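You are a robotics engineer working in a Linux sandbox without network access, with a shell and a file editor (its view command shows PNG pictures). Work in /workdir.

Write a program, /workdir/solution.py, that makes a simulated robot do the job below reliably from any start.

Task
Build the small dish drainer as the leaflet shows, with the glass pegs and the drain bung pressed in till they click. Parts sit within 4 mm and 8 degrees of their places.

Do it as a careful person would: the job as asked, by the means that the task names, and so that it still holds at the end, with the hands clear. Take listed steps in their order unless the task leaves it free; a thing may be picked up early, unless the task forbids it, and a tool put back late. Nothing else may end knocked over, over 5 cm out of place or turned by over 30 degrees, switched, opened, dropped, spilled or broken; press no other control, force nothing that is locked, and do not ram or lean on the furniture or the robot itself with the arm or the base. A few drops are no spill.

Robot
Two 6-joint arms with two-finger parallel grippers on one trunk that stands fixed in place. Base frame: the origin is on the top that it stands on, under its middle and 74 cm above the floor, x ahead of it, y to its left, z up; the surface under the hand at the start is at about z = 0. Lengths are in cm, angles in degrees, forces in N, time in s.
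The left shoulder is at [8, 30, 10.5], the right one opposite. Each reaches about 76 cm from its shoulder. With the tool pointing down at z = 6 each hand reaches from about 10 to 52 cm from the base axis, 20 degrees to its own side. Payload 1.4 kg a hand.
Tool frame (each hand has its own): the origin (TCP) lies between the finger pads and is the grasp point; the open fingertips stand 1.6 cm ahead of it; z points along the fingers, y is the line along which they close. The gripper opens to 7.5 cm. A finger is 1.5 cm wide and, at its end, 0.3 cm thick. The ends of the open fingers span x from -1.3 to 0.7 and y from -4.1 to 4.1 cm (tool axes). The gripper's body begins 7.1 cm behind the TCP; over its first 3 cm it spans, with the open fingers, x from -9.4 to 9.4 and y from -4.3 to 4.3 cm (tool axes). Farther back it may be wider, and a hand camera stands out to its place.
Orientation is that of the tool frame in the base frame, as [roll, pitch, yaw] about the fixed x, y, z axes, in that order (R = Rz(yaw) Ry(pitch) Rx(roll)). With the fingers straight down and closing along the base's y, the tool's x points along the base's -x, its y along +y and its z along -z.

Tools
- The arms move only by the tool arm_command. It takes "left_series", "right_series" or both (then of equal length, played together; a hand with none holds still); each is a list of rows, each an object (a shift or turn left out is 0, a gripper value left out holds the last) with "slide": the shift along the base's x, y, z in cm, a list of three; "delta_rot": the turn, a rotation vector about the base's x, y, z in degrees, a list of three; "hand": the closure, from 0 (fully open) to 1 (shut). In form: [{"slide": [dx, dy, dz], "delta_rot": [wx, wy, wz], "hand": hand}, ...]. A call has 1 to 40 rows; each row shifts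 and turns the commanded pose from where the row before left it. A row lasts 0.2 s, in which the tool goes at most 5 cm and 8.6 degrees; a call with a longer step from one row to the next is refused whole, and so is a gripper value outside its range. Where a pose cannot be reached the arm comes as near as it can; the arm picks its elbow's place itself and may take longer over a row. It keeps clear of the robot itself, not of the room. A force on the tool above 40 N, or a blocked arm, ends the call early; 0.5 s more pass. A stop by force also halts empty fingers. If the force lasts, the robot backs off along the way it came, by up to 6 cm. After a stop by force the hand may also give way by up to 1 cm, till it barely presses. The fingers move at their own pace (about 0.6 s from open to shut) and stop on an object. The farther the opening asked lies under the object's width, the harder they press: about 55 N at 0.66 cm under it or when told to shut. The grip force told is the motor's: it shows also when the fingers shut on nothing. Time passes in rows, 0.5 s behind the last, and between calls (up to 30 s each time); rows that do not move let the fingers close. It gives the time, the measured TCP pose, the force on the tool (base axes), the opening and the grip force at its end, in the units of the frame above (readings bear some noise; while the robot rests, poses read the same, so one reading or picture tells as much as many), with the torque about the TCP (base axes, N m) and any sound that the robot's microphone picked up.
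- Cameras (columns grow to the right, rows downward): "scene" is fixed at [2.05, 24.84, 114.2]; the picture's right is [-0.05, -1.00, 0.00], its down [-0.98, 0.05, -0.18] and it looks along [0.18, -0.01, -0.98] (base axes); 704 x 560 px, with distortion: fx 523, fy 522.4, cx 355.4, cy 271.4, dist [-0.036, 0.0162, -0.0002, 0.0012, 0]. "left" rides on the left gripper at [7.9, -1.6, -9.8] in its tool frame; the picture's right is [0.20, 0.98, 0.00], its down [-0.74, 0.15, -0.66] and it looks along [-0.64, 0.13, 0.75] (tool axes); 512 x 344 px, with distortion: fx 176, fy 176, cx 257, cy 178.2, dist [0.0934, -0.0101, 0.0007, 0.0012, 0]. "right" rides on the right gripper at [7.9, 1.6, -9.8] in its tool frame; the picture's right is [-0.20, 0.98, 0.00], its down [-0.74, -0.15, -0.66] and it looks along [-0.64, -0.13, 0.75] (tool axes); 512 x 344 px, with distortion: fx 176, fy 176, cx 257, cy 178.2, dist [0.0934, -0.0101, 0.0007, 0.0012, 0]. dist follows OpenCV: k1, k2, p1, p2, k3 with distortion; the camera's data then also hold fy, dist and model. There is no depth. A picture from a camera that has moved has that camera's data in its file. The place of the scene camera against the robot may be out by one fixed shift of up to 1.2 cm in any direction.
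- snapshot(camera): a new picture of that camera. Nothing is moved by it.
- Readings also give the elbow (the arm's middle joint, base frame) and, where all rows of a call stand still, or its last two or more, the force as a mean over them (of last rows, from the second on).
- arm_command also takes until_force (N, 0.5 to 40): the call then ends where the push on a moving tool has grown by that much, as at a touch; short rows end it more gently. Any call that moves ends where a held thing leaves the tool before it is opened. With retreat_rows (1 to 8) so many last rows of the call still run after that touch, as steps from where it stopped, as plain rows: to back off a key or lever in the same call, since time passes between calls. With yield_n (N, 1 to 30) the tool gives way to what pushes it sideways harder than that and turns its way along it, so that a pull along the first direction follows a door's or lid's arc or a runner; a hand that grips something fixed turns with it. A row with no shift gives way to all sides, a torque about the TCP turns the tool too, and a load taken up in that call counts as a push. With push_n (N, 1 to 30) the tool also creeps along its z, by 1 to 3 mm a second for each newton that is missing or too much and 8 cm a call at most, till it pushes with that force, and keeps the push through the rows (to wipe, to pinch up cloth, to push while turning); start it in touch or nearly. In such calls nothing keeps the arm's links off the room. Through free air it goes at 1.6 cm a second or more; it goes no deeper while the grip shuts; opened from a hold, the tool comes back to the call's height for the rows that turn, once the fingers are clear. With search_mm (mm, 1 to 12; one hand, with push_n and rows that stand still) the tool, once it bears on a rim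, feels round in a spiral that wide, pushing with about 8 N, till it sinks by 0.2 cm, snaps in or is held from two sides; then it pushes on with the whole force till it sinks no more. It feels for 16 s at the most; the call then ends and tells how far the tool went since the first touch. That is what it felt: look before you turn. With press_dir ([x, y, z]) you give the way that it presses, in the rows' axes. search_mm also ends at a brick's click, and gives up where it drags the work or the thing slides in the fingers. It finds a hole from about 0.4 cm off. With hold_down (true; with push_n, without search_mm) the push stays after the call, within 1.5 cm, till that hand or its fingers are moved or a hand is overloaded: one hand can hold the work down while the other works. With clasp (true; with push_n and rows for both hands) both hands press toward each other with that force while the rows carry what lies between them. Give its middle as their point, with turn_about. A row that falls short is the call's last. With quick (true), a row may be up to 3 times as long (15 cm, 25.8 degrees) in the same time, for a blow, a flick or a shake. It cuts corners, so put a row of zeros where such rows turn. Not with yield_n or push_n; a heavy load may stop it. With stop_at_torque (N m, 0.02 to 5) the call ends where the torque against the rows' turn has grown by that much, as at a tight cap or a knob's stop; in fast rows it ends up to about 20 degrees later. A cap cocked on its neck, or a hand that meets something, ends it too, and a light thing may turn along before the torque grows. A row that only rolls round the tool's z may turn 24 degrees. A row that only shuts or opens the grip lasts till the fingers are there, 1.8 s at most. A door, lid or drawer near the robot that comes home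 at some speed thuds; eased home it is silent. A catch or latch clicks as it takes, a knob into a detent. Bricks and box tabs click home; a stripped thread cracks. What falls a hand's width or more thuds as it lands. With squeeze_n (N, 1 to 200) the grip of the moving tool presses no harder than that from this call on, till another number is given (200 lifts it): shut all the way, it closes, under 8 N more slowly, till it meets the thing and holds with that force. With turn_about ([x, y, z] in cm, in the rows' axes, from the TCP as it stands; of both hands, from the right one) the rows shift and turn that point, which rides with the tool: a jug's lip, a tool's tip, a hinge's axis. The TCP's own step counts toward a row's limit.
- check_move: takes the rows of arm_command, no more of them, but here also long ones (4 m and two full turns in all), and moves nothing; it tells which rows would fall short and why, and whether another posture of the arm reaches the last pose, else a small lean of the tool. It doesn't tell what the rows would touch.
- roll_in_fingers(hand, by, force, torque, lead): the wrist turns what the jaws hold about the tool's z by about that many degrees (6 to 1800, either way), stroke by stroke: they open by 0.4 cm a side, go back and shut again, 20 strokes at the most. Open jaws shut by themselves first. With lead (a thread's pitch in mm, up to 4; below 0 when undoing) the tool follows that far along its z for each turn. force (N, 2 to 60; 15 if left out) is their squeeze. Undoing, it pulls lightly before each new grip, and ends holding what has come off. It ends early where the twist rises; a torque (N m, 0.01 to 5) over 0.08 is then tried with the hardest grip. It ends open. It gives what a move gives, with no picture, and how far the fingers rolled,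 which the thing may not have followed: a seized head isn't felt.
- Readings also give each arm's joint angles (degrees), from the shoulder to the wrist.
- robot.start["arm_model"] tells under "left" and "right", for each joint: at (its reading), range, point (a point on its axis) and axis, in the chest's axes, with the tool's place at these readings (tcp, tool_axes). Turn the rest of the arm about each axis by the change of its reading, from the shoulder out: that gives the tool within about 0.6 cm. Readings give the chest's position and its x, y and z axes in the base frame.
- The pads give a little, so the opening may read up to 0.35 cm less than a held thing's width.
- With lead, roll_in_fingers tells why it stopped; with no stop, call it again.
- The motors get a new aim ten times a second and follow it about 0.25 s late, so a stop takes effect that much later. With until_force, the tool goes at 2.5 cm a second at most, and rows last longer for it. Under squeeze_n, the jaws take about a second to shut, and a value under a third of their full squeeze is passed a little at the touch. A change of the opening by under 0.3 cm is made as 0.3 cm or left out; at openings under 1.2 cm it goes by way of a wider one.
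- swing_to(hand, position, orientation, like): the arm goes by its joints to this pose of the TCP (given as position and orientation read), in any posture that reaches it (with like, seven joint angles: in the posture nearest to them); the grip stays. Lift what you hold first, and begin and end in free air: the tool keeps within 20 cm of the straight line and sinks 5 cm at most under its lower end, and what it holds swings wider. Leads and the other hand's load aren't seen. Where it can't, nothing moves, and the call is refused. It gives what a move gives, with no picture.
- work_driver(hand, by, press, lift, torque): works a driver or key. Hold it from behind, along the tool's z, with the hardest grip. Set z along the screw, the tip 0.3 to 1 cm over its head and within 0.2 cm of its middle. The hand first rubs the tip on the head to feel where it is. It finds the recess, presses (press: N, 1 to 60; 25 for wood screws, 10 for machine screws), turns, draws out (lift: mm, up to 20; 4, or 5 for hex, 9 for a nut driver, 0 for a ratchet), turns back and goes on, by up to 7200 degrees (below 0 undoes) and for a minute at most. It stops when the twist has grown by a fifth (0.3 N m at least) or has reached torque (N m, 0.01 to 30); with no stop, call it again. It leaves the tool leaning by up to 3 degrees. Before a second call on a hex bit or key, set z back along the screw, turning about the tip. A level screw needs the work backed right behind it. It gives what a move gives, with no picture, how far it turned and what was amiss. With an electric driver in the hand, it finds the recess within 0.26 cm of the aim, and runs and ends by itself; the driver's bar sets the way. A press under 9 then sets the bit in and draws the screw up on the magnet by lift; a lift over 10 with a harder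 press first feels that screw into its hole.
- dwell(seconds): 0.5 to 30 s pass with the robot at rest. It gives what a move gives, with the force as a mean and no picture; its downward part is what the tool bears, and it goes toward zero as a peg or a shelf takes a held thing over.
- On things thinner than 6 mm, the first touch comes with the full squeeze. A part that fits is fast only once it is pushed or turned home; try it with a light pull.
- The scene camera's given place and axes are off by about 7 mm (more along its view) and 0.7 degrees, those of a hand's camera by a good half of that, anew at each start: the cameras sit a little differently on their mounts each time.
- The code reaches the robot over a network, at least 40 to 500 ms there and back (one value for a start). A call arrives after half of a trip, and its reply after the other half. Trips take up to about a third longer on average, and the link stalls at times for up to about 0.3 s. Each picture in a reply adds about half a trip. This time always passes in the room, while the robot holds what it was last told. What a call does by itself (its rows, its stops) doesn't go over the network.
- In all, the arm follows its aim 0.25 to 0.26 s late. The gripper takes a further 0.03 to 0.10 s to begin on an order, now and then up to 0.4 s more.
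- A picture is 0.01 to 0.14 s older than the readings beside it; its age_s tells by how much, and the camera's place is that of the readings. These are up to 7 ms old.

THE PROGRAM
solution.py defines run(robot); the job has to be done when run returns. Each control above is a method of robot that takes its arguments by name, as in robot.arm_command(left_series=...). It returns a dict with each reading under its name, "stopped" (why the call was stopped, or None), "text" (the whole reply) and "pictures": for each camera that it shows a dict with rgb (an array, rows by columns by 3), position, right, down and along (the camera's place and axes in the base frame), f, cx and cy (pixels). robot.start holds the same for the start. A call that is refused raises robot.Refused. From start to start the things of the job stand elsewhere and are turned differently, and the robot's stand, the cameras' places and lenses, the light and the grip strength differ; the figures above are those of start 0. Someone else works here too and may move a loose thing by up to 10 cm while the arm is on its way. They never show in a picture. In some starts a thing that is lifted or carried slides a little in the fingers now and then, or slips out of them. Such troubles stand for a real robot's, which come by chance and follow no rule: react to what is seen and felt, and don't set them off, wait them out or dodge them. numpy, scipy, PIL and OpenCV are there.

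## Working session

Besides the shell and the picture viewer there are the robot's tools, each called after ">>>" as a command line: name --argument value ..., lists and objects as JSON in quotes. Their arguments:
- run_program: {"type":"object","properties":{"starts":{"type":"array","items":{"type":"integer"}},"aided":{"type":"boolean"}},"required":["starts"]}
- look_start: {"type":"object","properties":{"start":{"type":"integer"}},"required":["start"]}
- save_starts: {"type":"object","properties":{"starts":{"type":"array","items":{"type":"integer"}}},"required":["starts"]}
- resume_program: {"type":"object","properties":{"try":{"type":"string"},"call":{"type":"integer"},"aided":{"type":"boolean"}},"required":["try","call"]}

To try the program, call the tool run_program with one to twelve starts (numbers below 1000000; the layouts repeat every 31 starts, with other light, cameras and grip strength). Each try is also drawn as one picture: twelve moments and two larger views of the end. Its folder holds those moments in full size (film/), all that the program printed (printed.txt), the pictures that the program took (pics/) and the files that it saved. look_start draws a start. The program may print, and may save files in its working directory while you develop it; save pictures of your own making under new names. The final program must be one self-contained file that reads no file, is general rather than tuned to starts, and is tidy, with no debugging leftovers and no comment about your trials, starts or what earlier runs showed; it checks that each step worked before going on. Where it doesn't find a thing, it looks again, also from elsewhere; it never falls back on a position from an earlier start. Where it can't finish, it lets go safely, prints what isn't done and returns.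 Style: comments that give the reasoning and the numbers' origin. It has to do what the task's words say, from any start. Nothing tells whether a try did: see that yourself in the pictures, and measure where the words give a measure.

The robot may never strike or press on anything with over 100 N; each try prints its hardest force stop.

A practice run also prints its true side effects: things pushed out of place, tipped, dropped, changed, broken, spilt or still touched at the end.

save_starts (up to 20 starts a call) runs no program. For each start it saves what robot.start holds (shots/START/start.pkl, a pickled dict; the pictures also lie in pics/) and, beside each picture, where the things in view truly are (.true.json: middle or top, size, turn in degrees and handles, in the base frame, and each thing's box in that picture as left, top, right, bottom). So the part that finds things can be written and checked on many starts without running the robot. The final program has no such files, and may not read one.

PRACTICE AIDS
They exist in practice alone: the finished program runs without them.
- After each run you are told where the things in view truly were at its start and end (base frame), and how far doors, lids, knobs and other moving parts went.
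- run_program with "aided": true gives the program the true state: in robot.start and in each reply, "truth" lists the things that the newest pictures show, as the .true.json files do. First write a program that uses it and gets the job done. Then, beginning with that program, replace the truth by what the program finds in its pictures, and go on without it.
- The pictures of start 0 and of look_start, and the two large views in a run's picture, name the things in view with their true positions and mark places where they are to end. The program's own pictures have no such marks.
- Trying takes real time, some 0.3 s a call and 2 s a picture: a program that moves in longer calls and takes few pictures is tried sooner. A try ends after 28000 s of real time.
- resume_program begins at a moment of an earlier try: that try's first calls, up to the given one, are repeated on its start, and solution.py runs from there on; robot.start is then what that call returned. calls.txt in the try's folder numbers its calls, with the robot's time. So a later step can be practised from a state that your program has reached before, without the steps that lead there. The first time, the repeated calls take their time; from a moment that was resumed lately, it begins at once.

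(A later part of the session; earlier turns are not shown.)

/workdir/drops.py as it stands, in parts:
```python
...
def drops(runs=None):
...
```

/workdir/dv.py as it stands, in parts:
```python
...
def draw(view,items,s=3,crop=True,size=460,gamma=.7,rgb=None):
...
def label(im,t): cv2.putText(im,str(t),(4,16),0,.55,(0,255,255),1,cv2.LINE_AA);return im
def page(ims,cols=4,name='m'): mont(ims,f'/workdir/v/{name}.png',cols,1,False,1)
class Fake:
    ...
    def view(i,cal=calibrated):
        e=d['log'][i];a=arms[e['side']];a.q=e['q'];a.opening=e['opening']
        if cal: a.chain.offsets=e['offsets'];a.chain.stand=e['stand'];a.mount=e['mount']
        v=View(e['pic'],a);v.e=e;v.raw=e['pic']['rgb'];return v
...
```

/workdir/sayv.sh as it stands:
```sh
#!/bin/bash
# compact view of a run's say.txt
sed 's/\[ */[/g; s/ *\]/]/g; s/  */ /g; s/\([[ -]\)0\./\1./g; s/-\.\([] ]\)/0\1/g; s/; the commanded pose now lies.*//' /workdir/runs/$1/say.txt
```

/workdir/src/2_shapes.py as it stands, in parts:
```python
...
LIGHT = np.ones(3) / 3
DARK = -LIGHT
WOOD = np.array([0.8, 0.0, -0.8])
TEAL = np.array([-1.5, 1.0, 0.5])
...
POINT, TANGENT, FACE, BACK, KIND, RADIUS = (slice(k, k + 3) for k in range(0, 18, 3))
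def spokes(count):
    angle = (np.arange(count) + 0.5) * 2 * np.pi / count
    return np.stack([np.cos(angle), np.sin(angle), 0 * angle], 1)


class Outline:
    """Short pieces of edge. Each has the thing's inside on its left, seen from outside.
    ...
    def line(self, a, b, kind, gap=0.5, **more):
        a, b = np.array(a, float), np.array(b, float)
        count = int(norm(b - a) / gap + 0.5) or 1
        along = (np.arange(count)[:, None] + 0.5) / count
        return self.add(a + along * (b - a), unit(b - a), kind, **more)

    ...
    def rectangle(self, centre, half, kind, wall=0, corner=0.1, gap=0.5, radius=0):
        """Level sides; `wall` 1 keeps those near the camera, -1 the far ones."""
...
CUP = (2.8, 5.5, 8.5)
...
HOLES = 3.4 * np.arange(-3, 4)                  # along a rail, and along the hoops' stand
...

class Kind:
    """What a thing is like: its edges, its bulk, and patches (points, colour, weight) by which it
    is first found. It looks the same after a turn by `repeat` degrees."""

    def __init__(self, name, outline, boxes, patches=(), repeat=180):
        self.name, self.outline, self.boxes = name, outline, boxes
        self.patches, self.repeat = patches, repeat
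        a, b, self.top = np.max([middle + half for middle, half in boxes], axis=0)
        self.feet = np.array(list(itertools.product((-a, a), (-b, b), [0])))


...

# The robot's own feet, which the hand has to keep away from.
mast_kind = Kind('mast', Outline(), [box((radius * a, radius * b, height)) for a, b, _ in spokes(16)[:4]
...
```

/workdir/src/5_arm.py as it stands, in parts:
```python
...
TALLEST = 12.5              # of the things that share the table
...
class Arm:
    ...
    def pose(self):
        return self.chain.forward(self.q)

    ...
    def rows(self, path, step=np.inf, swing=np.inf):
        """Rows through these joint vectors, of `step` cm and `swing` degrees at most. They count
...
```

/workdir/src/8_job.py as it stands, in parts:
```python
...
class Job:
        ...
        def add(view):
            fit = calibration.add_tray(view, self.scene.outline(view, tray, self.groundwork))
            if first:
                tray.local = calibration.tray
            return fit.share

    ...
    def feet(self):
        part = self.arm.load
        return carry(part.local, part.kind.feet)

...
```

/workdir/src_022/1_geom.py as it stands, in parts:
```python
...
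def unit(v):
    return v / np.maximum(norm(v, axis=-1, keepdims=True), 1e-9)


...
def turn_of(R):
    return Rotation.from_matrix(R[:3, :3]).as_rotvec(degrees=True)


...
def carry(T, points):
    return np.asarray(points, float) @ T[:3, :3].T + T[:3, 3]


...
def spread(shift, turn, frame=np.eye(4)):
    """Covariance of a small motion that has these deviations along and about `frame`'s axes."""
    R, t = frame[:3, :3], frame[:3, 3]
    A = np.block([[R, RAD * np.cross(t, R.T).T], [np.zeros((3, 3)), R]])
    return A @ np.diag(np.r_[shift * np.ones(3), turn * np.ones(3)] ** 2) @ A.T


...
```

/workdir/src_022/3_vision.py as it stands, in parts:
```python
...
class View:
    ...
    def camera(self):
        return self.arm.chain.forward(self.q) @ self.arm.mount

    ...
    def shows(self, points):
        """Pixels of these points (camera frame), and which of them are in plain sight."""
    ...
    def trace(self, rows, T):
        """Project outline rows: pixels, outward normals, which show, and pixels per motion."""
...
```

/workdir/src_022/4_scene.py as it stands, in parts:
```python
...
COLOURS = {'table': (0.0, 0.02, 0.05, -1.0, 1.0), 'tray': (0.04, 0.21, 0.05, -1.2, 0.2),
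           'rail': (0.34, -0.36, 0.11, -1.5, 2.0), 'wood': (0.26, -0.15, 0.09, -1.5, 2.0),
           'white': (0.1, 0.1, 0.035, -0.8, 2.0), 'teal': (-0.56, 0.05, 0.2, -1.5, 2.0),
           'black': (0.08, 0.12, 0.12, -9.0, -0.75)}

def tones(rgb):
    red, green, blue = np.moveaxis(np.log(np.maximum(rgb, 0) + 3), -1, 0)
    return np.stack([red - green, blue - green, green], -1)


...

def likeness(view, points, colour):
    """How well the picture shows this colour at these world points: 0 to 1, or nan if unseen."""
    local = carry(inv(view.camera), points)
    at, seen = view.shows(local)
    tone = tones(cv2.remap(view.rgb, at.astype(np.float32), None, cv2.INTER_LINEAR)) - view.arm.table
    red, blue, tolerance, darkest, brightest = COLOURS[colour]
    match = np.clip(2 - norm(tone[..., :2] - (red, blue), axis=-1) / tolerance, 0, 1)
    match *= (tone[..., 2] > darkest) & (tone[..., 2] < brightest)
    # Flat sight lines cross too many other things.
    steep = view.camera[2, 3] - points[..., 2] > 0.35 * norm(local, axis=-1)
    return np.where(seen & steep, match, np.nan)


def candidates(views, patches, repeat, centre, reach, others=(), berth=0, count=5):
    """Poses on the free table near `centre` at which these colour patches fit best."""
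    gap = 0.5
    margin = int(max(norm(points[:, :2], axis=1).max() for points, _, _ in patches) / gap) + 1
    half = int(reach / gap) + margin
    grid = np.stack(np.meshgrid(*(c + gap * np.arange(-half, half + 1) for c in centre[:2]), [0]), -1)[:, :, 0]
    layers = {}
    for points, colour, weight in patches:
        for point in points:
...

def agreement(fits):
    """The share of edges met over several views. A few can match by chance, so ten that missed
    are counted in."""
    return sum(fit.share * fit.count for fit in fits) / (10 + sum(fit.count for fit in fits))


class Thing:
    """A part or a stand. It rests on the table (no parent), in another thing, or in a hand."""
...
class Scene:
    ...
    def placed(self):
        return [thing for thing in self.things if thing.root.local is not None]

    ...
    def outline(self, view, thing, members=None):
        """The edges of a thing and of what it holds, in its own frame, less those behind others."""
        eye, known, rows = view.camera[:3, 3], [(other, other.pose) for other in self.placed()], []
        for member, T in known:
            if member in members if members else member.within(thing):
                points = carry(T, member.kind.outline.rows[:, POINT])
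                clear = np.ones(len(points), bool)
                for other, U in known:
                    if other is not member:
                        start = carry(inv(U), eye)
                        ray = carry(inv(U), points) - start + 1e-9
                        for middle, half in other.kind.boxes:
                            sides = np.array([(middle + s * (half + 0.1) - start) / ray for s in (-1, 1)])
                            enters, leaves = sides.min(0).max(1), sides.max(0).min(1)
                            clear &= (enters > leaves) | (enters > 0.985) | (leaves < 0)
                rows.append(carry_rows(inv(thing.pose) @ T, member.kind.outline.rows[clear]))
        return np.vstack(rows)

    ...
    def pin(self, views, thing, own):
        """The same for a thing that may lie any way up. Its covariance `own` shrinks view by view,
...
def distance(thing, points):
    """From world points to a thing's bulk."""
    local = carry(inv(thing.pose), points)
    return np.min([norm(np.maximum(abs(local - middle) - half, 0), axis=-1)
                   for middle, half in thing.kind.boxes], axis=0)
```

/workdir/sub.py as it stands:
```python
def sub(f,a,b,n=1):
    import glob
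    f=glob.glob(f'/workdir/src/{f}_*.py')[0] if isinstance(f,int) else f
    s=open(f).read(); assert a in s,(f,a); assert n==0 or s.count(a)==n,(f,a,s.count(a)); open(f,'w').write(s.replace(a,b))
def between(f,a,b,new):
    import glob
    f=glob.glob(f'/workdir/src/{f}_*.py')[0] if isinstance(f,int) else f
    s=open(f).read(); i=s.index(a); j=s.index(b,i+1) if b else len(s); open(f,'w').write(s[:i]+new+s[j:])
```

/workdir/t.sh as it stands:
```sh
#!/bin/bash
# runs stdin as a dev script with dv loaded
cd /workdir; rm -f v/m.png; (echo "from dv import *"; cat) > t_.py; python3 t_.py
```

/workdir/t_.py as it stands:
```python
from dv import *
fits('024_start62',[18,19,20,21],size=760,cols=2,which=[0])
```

View /workdir/v/m.png

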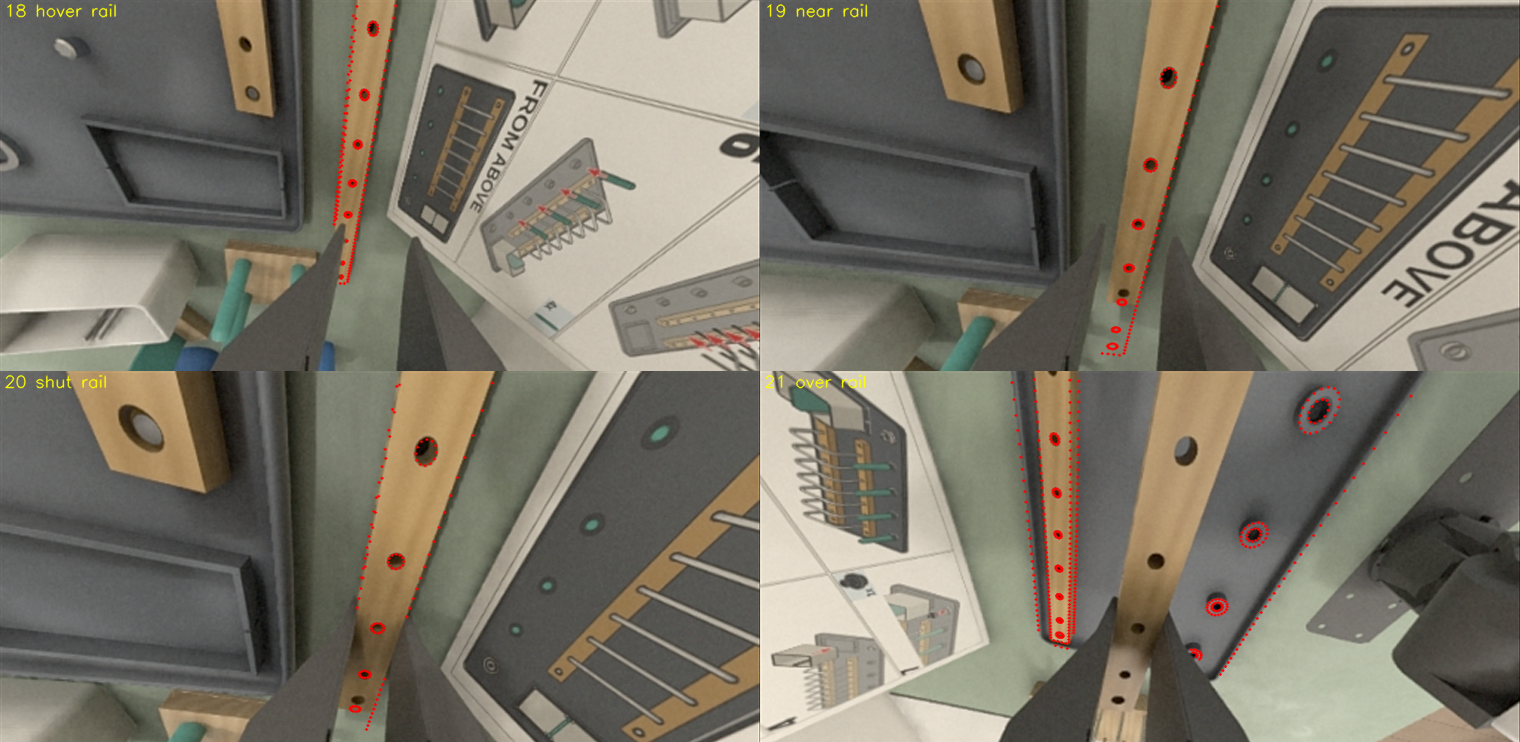

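```bash
cd /workdir; for r in runs/01[4-9]* runs/02[0-3]*; do b=$(basename $r); [ -f $r/say.txt ] && cat $r/say.txt | awk -v r=$b '/^== /{p=$2" "$3} /held thing|left the|slipped/{print r, p, substr($0,1,130)}' | grep -v "went since"; done | cut -c1-200
```

```text
016_start30 hoop 0  >123 t300 l p [32.66 64.95 13.13] z [-0.08  0.36 -0.93] F [-0.6  0.1  0.1] op 0.0  stopped in row 9 (left hand): the held thing l
016_start4 rail 0  L0.31 >40 t106 l p [40.27 35.01  5.23] z [-0.   -0.01 -1.  ] F [-1.8  0.5  1. ] op 0.0  stopped in row 8 (left hand): the held th
017_start12 rail 0  >185 t378 l p [28.38 36.36  5.69] z [-0.01  0.01 -1.  ] F [-0.6 -1.2  0.8] op 0.0  stopped in row 6 (left hand): the held thing l
017_start30 divider 1  >958 t2183 l p [32.75 17.54 18.44] z [-0.01 -0.33 -0.95] F [ 2.7 -0.6  1.7] op 0.0  stopped in row 8 (left hand): the held thing 
021_start22 cup 0 TROUBLE the cup slipped out of the fingers
021_start8 rail 0 TROUBLE the rail slipped out of the fingers
023_start34 rail 0 TROUBLE the rail slipped out of the fingers
023_start44 hoop 0 TROUBLE the hoop slipped out of the fingers
023_start51 bung 0 TROUBLE the bung slipped out of the fingers
023_start51 bung 1 TROUBLE the bung slipped out of the fingers
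023_start52 rail 0 TROUBLE the rail slipped out of the fingers
```

```bash
cd /workdir; ./sayv.sh 024_start64 | tail -22 | cut -c1-420; cat runs/024_start64/printed.txt | tail
```

```text
drop peg 0 [30.64 5.28 8.49] 72
== drop bung 248
 v79 bung 1.00 53 [-.04 -.05 -.12 .09 .05 0] v80 bung 1.00 45 [-.08 .03 -.11 .04 .05 -.01] L0.07
 v81 bung 1.00 31 [.03 -.01 -.1 .03 .02 .01] raw [.03 -.01 -.02 -.11 -.08 .06] shut 1.25 [.03 -.01 -.02 -.11 -.08 .06] axis [0 . -1.] x [-.17 .98 .] [82.23 26.84 91.88 59.1 89.1 5.13]
 >271 t488 l p [.98 -4.26 15.74] z [0 -.04 -1.] F [-.1 -2.5 1.5] op 7.51 ["left hand out of reach, approached as far as the arm can: row 10 (row 10: the arm would meet the robot's body; short by .5 cm and 3.0 degrees)"]
 >272 t489 l p [.97 -4.28 15.74] z [0 -.04 -1.] F [.8 -2.6 .2] op 7.51 ["left hand out of reach, approached as far as the arm can: row 1 (row 1: the arm would meet the robot's body; short by .5 cm and 3.0 degrees)"]
 >274 t490 l p [1.6 -2.54 16.03] z [0 -.04 -1.] F [-1.2 -4.3 2.7] op 7.51 ["left hand out of reach, approached as far as the arm can: row 3 (row 3: the arm would meet the robot's body; short by 1.2 cm and 5.0 degrees)"]
 >275 t491 l p [1.58 -2.55 16.01] z [0 -.04 -1.] F [.1 -4.4 2.8] op 7.51 ["left hand out of reach, approached as far as the arm can: row 1 (row 1: the arm would meet the robot's body; short by 1.2 cm and 5.0 degrees)"]
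 >277 t492 l p [1.58 -2.56 16.01] z [0 -.04 -1.] F [-.8 -5. 2.2] op 7.51 ["left hand out of reach, approached as far as the arm can: row 1 (row 1: the arm would meet the robot's body; short by .3 cm and 6.0 degrees)"]
 >278 t492 l p [1.58 -2.56 16.01] z [0 -.04 -1.] F [.5 -3.9 1.7] op 7.51 ["left hand out of reach, approached as far as the arm can: row 1 (row 1: the arm would meet the robot's body; short by .4 cm and 6.0 degrees)"]
 >280 t493 l p [1.57 -2.56 16.01] z [0 -.04 -1.] F [-1.1 -3.5 2.6] op 7.51 ["left hand out of reach, approached as far as the arm can: row 1 (row 1: the arm would meet the robot's body; short by .5 cm and 5.0 degrees)"]
 >281 t494 l p [1.57 -2.56 16.01] z [0 -.04 -1.] F [-.6 -4.3 1.7] op 7.51 ["left hand out of reach, approached as far as the arm can: row 1 (row 1: the arm would meet the robot's body; short by .5 cm and 5.0 degrees)"]
drop bung 0 [10.5 -3.74 3.88] 82
 >283 t495 l p [1.57 -2.56 16.01] z [0 -.04 -1.] F [. -3.8 .9] op 7.51 ["left hand out of reach, approached as far as the arm can: row 1 (row 1: the arm would meet the robot's body; short by 1.4 cm and 3.0 degrees)"]
 >284 t496 l p [1.57 -2.56 16.01] z [0 -.04 -1.] F [-.5 -4.4 1.] op 7.51 ["left hand out of reach, approached as far as the arm can: row 1 (row 1: the arm would meet the robot's body; short by 1.3 cm and 3.0 degrees)"]
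 >285 t496 l p [1.57 -2.56 16.01] z [0 -.04 -1.] F [-.7 -2.5 1.7] op 7.51 ["left hand out of reach, approached as far as the arm can: row 1 (row 1: the arm would meet the robot's body; short by 1.8 cm and .0 degrees)"]
 >286 t497 l p [1.57 -2.56 16.] z [0 -.04 -1.] F [-.6 -4.4 1.4] op 7.51 ["left hand out of reach, approached as far as the arm can: row 1 (row 1: the arm would meet the robot's body; short by 1.4 cm and 3.0 degrees)"]
 >287 t498 l p [1.57 -2.56 16.] z [0 -.04 -1.] F [-.3 -2.6 .9] op 7.51 ["left hand out of reach, approached as far as the arm can: row 1 (row 1: the arm would meet the robot's body; short by 1.4 cm and 3.0 degrees)"]
 >288 t499 l p [1.57 -2.56 16.] z [0 -.04 -1.] F [-1.4 -3.3 1.4] op 7.51 ["left hand out of reach, approached as far as the arm can: row 1 (row 1: the arm would meet the robot's body; short by 1.8 cm and .0 degrees)"]
 >289 t499 l p [1.57 -2.57 16.] z [0 -.04 -1.] F [-.4 -2.9 1.2] op 7.51 ["left hand out of reach, approached as far as the arm can: row 1 (row 1: the arm would meet the robot's body; short by 1.4 cm and 3.0 degrees)"]
 >290 t500 l p [1.57 -2.57 16.] z [0 -.04 -1.] F [-.5 -2.7 1.1] op 7.51 ["left hand out of reach, approached as far as the arm can: row 1 (row 1: the arm would meet the robot's body; short by 1.4 cm and 3.0 degrees)"]
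 >291 t501 l p [1.57 -2.57 16.] z [0 -.04 -1.] F [. -1.5 1.] op 7.51 ["left hand out of reach, approached as far as the arm can: row 1 (row 1: the arm would meet the robot's body; short by 1.8 cm and .0 degrees)"]
Giving up: the left arm could not be folded away.
Not done: rail, hoop, hoop, hoop, hoop, hoop, hoop, hoop, cup, peg, peg, peg, peg, divider, bung.
```

```bash
cd /workdir; cp -r src src_024
./t.sh <<E
from drops import drops
ims=[]
for d in drops():
    if d['name']!='hoop' or d['run'][-2:] not in('69','70','71','63'): continue
    v=d['views'][1];rgb=v.rgb
    med=cv2.medianBlur(rgb.clip(0,255).astype(np.uint8),13).astype(np.float32)
    e=norm(rgb-med,axis=2)/(6+0.12*med.mean(2))
    e2=np.clip(e/1.5,0,1)
    ims+= [(255*(rgb[:,:,::-1].clip(0,255)/255)**.7).astype(np.uint8),np.repeat((255*e2).astype(np.uint8)[...,None],3,2)]
page(ims[:16],4)
E
```

```text
(no output)
```

View /workdir/v/m.png

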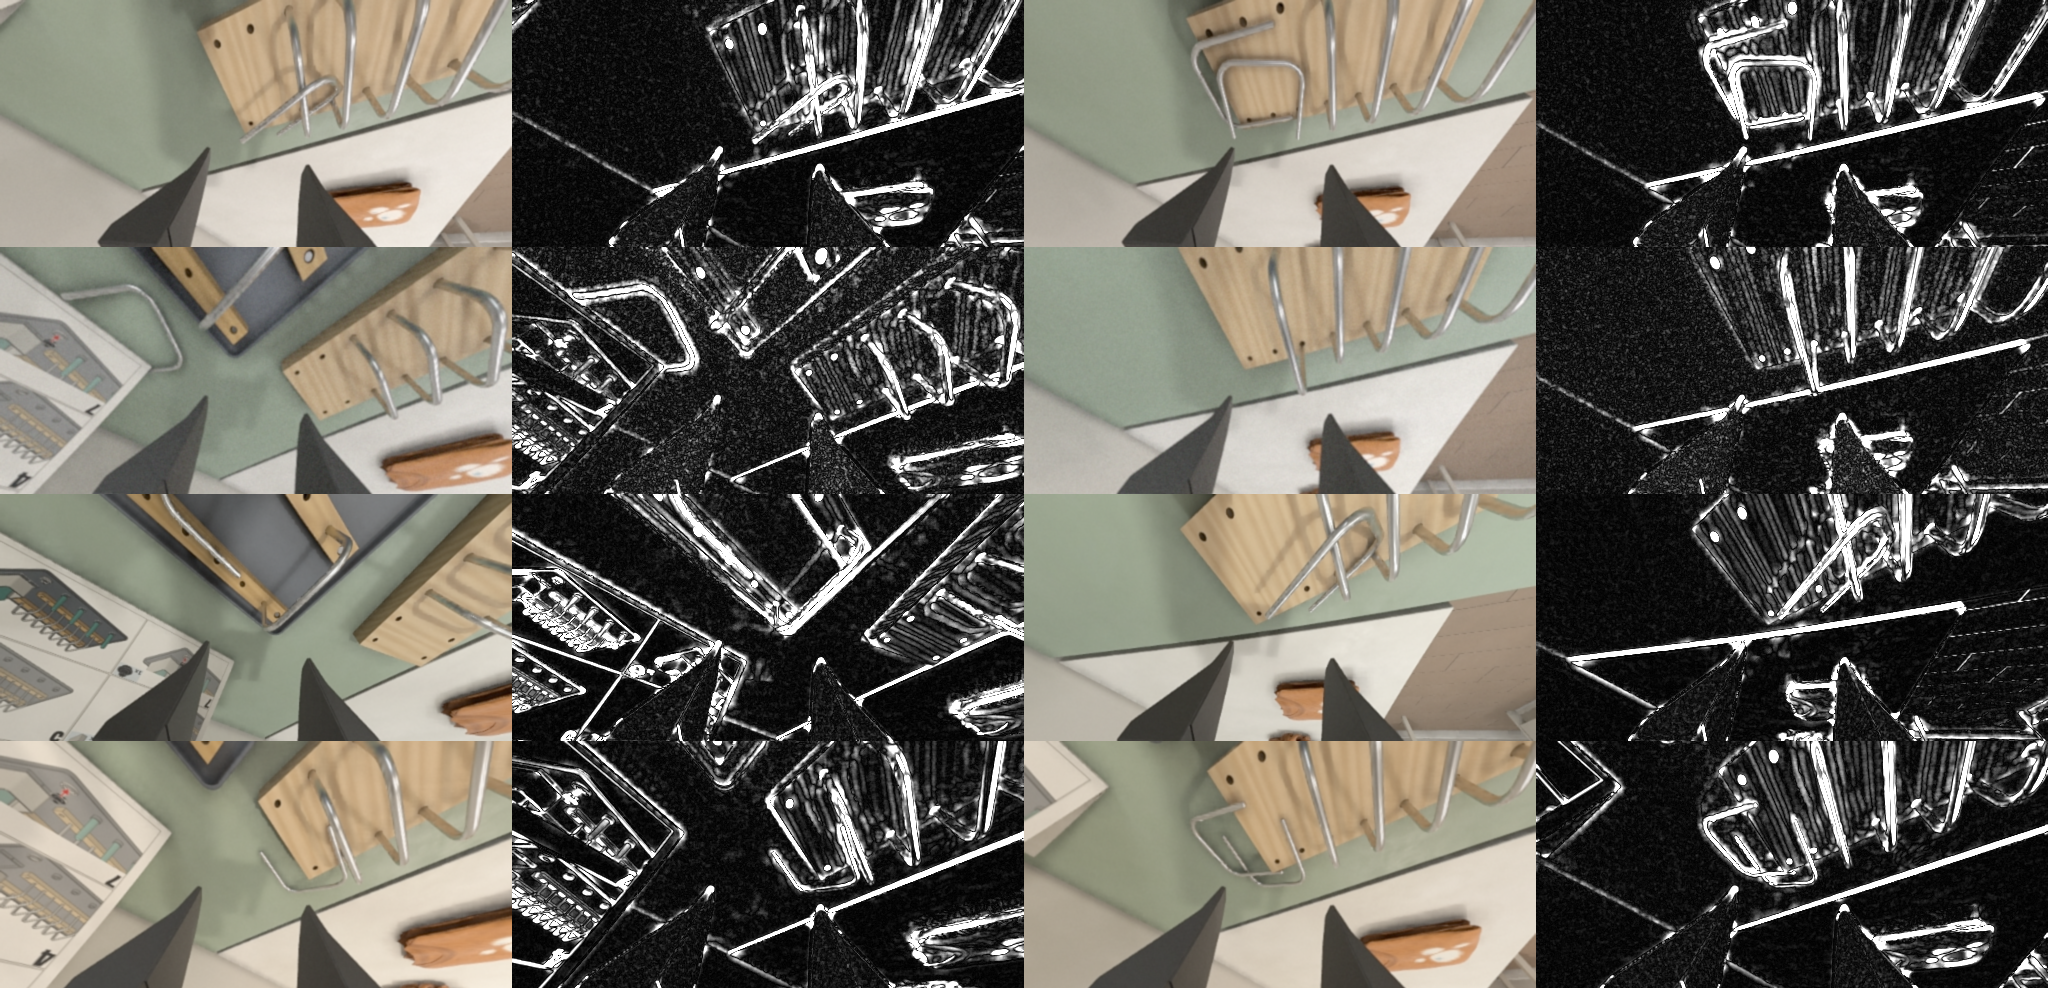

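```bash
cd /workdir; python3 - <<'E'
from sub import *
sub(2,'''class Kind:
    """What a thing is like: its edges, its bulk, and patches (points, colour, weight) by which it
    is first found. It looks the same after a turn by `repeat` degrees."""

    def __init__(self, name, outline, boxes, patches=(), repeat=180):
        self.name, self.outline, self.boxes = name, outline, boxes
        self.patches, self.repeat = patches, repeat
''','''def lathed(*rings):
    """Points round the z axis, from (radius, height) pairs."""
    return np.vstack([radius * spokes(16) + z * Z for radius, z in rings])


def mirrored(*points):
    return np.vstack([np.multiply(points, (x, y, 1)) for x in (-1, 1) for y in (-1, 1)])


class Solid:
    """A part as convex pieces of one colour, which gives its edges whichever way up it lies.
    `marks` are edges within its silhouette."""

    def __init__(self, colour, kind, pieces, marks=Outline()):
        self.colour, self.kind, self.pieces, self.marks = colour, kind, pieces, marks

    def outline(self, eye):
        middle = self.pieces[0].mean(0)
        across = np.linalg.svd([eye - middle])[2][1:]
        across[0] *= np.sign(np.cross(*across) @ (eye - middle))

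        def seen(points):
            return (points - eye) @ across.T / ((points - eye) @ unit(middle - eye))[:, None]

        hulls, edges = [ConvexHull(seen(piece)) for piece in self.pieces], Outline()
        for piece, hull in zip(self.pieces, hulls):
            for a, b in zip(hull.vertices, np.roll(hull.vertices, -1)):
                edges.line(piece[a], piece[b], self.kind, 0.3)
        at = seen(edges.rows[:, POINT])
        bare = np.all([(at @ hull.equations[:, :2].T + hull.equations[:, 2]).max(1) > -1e-4
                       for hull in hulls], axis=0)
        return np.vstack([edges.rows[bare], self.marks.rows])


class Kind:
    """What a thing is like: its edges, its bulk, and patches (points, colour, weight) by which it
    is first found. It looks the same after a turn by `repeat` degrees."""

    def __init__(self, name, outline, boxes, patches=(), repeat=180):
        self.name, self.outline, self.boxes = name, outline, boxes
        self.patches, self.repeat = patches, repeat
''')
sub(2,'''# The robot's own feet''','''def rail_holes():
    edges = Outline()
    for x, way in itertools.product([*HOLES, -12.6, 12.6], (-1, 1)):
        out = spokes(12)
        edges.add((x, 0, 0.9 + 0.83 * way) + (0.41 if abs(x) > 12 else 0.3) * out,
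                  way * np.cross(Z, out), DARK, face=way * Z)
    return edges


def cup_mouth():
    edges = Outline().rectangle(CUP[2] * Z, (2.48, 5.18), DARK, corner=0.7, gap=0.3)
    edges.rows[:, FACE] = Z
    return edges


SOLIDS = {
    rail_kind: Solid('rail', WOOD, [mirrored((13.73, 1.13, 0), (13.73, 1.13, 1.8))], rail_holes()),
    cup_kind: Solid('white', LIGHT, [mirrored(*[(x, y, z) for z in (0, CUP[2]) for x, y in
                                                ((2.8, 4.85), (2.63, 5.3), (2.2, 5.48))])], cup_mouth()),
    divider_kind: Solid('teal', TEAL, [mirrored((2.42, 0.2, 0), (2.42, 0.2, 9.5), (1.82, 0.2, 10.47))]),
    peg_kind: Solid('teal', TEAL, [lathed((0.8, 1.3), (0.68, 9.85), (0.55, 10.25), (0.25, 10.5)),
                                   lathed((0.5, 0), (0.55, 1.3))]),
    bung_kind: Solid('black', DARK, [lathed((1.37, 0.95), (1.37, 1.25)), lathed((1, 0), (1, 1)),
                                     lathed((0.71, 1), (0.71, 2.5))])}

# The robot's own feet''')
sub(4,'''    at, seen = view.shows(local)
    tone =''','''    at, seen = view.shows(local)
    tone =''')
between(4,'def likeness(','def candidates(','''def colour_map(view, colour):
    """How well each pixel shows this colour, from 0 to 1."""
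    tone = tones(view.rgb) - view.arm.table
    red, blue, tolerance, darkest, brightest = COLOURS[colour]
    match = np.clip(2 - norm(tone[..., :2] - (red, blue), axis=-1) / tolerance, 0, 1)
    match *= (tone[..., 2] > darkest) & (tone[..., 2] < brightest)
    if colour == 'wire':    # chrome has little colour of its own, but differs from its background
        around = cv2.medianBlur(view.rgb.astype(np.uint8), 15)
        match *= np.clip(norm(view.rgb - around, axis=-1) / (6 + 0.12 * around.mean(-1)) - 0.3, 0, 1)
    return match.astype(np.float32)


def likeness(view, points, colour):
    """How well the picture shows this colour at these world points: 0 to 1, or nan if unseen."""
    local = carry(inv(view.camera), points)
    at, seen = view.shows(local)
    match = cv2.remap(colour_map(view, colour), at.astype(np.float32), None, cv2.INTER_LINEAR)
    # Flat sight lines cross too many other things.
    steep = view.camera[2, 3] - points[..., 2] > 0.35 * norm(local, axis=-1)
    return np.where(seen & steep, match, np.nan)


''')
sub(4,"""           'black': (0.08, 0.12, 0.12, -9.0, -0.75)}""","""           'black': (0.08, 0.12, 0.12, -9.0, -0.75), 'wire': (0.1, 0.07, 0.12, -0.9, 9.0)}""")
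sub(4,'''def agreement(fits):''','''def postures(views, kind, centre, reach, others, count=6):
    """Poses near `centre`, any way up, at which a part fills space that has its colour in all
    views, and leaves the space round it empty. Random starts are improved step by step."""
    gap, random = 0.4, np.random.default_rng(0)
    size = np.array([2 * reach / gap, 2 * reach / gap, TALLEST / gap + 4], int)
    corner = np.r_[centre[:2] - reach, -1.5 * gap]
    grid = corner + gap * (np.indices(size).transpose(1, 2, 3, 0).reshape(-1, size[2], 3) + 0.5)
    colour = SOLIDS[kind].colour if kind in SOLIDS else 'wire'
    seen = np.array([likeness(view, grid, colour) for view in views])
    filled = np.nansum(seen, axis=0) / ((~np.isnan(seen)).sum(0) + 0.7)
    for other in others:
        near = norm(grid[:, 0] - other.pose[:3, 3], axis=1) < norm(other.kind.feet[0]) + other.kind.top
        away = distance(other, grid[near])
        filled[near] *= away > (0.35 if other.kind is kind else 0)
    filled[:, 0] = -1
    filled = filled.reshape(size)

    points = random.uniform(kind.feet[0] - 1.3, kind.feet[-1] + kind.top * Z + 1.3, (20000, 3))
    away = distance(Thing(kind, None, np.eye(4)), points)
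    middle = kind.top / 2 * Z
    inside = points[away == 0][:40] if kind in SOLIDS else kind.outline.rows[::2, POINT]
    points = np.vstack([inside, points[(away > 0.7) & (away < 1.3)][:40]]) - middle

    def score(R, t):
        index = ((R @ points.T).swapaxes(-1, -2) + (t - corner)[..., None, :]) / gap
        found = filled[tuple(np.moveaxis(np.clip(index.astype(int), 0, size - 1), -1, 0))]
        return found[..., :len(inside)].mean(-1) - 0.6 * np.maximum(found[..., len(inside):], 0).mean(-1)

    def turns(degrees):
        return Rotation.from_rotvec(degrees.reshape(-1, 3), degrees=True).as_matrix().reshape(*degrees.shape, 3)

    def best_apart(R, t, scores, count):
        order, kept = list(np.argsort(-scores)[:4000]), []
        while order and len(kept) < count:
            kept.append(order[0])
            ends = t[order] + R[order] @ (1.5 * middle) * (kind is not rail_kind)
            order = [k for k, far in zip(order, norm(t[order] - t[order[0]], axis=1)
                                         + norm(ends - ends[0], axis=1) > 2.5) if far]
        return R[kept], t[kept], scores[kept]

    # Most things come to rest on a face, so the starts lie near the quarter turns.
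    starts = 60000
    R = (turns(random.normal(0, (10, 10, 0), (starts, 3))) @ turns(random.uniform(0, 360, (starts, 1)) * Z)
         @ turns(90 * np.array([0 * X, X, X, X, Y, 2 * X])[random.integers(0, 6, starts)]))
    odds = np.maximum(filled.ravel(), 0).astype(float) ** 5 + 1e-12
    t = (grid.reshape(-1, 3)[random.choice(len(odds), starts, p=odds / odds.sum())]
         - (R @ points[random.integers(0, len(inside), starts), :, None])[..., 0])
    R, t, scores = best_apart(R, t, score(R, t), 150)
    for step in np.geomspace(0.8, 0.15, 14):
        shifts = random.normal(0, step, (len(t), 80, 3)) * np.linspace(0, 1, 80)[:, None]
        R = R[:, None] @ turns(random.permuted(shifts, axis=0)[..., ::-1] * 70 / np.roll(kind.feet[-1] + middle, 1).clip(middle[2], 9))
        t = t[:, None] + shifts
        scores = score(R, t)
        pick = np.arange(len(t)), scores.argmax(1)
        R, t, scores = R[pick], t[pick], scores[pick]
    return [(value, pose(shift, turn_of(turn)) @ pose(-middle))
            for turn, shift, value in zip(*best_apart(R, t, scores, count))]


def agreement(fits):''')
sub(4,'''                points = carry(T, member.kind.outline.rows[:, POINT])
''','''                edges = member.kind.outline.rows
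                if member.kind in SOLIDS and T[2, 2] < 0.8:
                    edges = SOLIDS[member.kind].outline(carry(inv(T), eye))
                points = carry(T, edges[:, POINT])
''')
sub(4,"member.kind.outline.rows[clear]","edges[clear]")
E
cat > tfall.py <<'E'
from drops import *
import time
kinds=sys.argv[1].split(',');ims=[]
for d in drops():
    if d['name'] not in kinds: continue
    part,scene,views=d['part'],d['scene'],d['views'];t0=time.time()
    others=[t for t in scene.placed() if t is not part]
    G=postures(views,part.kind,d['centre'],24,others);t1=time.time();res=[]
    for val,T in G:
        part.local=T
        sh=scene.pin(views,part,spread(.3,4,pose(part.kind.top/2*Z)))
        res.append((sh,val,part.local))
    t=d['truth'];mid=lambda T:carry(T,part.kind.top/2*Z)
    k=int(np.argmax([r[0]+r[1] for r in res]));T=res[k][2]
    print(d['run'][-2:],d['i'],d['name'],'%.0f+%.0fs'%(t1-t0,time.time()-t1),'best',k,mid(T),'tilt %.0f'%np.degrees(np.arccos(T[2,2])),t and (t['centre'],t['tilt']),' '.join('%.2f/%.2f'%(r[1],r[0]) for r in res),flush=True)
    part.local=T
    vs=sorted(views,key=lambda v:-v.trace(scene.outline(v,part),inv(v.camera)@T)[2].sum())
    for v in vs[:1]: ims.append(label(draw(v,[(scene.outline(v,part),inv(v.camera)@T)],size=380,rgb=v.raw),'%s %d'%(d['run'][-2:],d['i'])))
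page(ims,5)
E
python3 tfall.py hoop
```

```text
62 104 hoop 3+0s best 0 [30.2  42.78  0.86] tilt 91 ([28.7, 41.9, 1.1], 90) 0.70/0.84 0.60/0.53 0.60/0.73 0.54/0.68 0.54/0.39 0.52/0.67
62 114 hoop 3+1s best 2 [30.23 42.69  0.81] tilt 90 ([33.7, 75.1, 2.1], 90) 0.64/0.29 0.63/0.28 0.63/0.84 0.61/0.30 0.57/0.27 0.55/0.16
63 36 hoop 3+0s best 1 [52.14 73.41  3.98] tilt 135 ([27.2, 65.3, 6.7], 90) 0.50/0.46 0.50/0.67 0.49/0.51 0.49/0.36 0.48/0.42 0.48/0.61
63 46 hoop 3+1s best 0 [29.92 65.72  3.54] tilt 94 ([30.5, 65.2, 3.6], 93) 0.66/0.78 0.65/0.78 0.55/0.67 0.54/0.69 0.53/0.76 0.52/0.61
64 32 hoop 3+0s best 4 [52.3  22.2   7.15] tilt 88 ([30.6, 42.8, 5.5], 0) 0.52/0.49 0.51/0.60 0.51/0.51 0.51/0.48 0.50/0.77 0.50/0.62
64 42 hoop 3+0s best 0 [27.58 34.85  0.78] tilt 91 ([28.5, 34.4, 1.1], 90) 0.81/0.88 0.59/0.58 0.58/0.61 0.56/0.61 0.56/0.52 0.55/0.47
68 34 hoop 3+1s best 0 [47.22 72.73  3.13] tilt 100 ([38.7, 63.0, 7.7], 0) 0.64/0.81 0.60/0.78 0.58/0.61 0.54/0.62 0.54/0.68 0.53/0.79
68 44 hoop 3+1s best 1 [45.63 72.01  4.06] tilt 53 ([35.3, 63.5, 7.7], 0) 0.55/0.69 0.51/0.78 0.49/0.60 0.43/0.56 0.43/0.39 0.43/0.56
69 37 hoop 3+0s best 3 [45.85 41.61 -0.26] tilt 91 ([45.6, 42.2, 0.5], 92) 0.56/0.51 0.55/0.43 0.55/0.57 0.54/0.72 0.54/0.46 0.54/0.15
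69 47 hoop 2+1s best 0 [44.38 72.3   4.03] tilt 120 ([25.0, 62.7, 7.7], 0) 0.62/0.74 0.49/0.54 0.46/0.73 0.44/0.64 0.44/0.55 0.44/0.61
70 37 hoop 3+0s best 0 [29.77 37.64  2.8 ] tilt 90 ([29.8, 37.9, 2.9], 90) 0.78/0.83 0.55/0.41 0.52/0.69 0.52/0.49 0.51/0.42 0.51/0.47
70 47 hoop 2+1s best 0 [18.2  72.58  3.77] tilt 132 ([18.0, 66.0, 6.7], 90) 0.58/0.49 0.58/0.46 0.54/0.14 0.51/0.36 0.46/0.45 0.46/0.46
71 34 hoop 2+0s best 0 [36.39 64.57  1.5 ] tilt 92 ([36.2, 64.7, 1.8], 90) 0.63/0.88 0.56/0.53 0.56/0.68 0.52/0.66 0.51/0.55 0.50/0.38
71 44 hoop 2+0s best 0 [36.84 64.62  1.21] tilt 92 ([38.9, 61.3, 1.9], 108) 0.65/0.81 0.55/0.00 0.51/0.60 0.50/0.49 0.49/0.38 0.47/0.64
74 36 hoop 3+0s best 0 [45.59 68.6   3.33] tilt 94 ([33.6, 62.7, 6.7], 90) 0.56/0.70 0.54/0.63 0.52/0.68 0.47/0.67 0.46/0.71 0.44/0.69
74 46 hoop 3+0s best 0 [45.78 17.98  3.66] tilt 126 ([31.4, 34.7, 7.3], 0) 0.54/0.51 0.53/0.48 0.53/0.38 0.52/0.40 0.51/0.43 0.51/0.52
```

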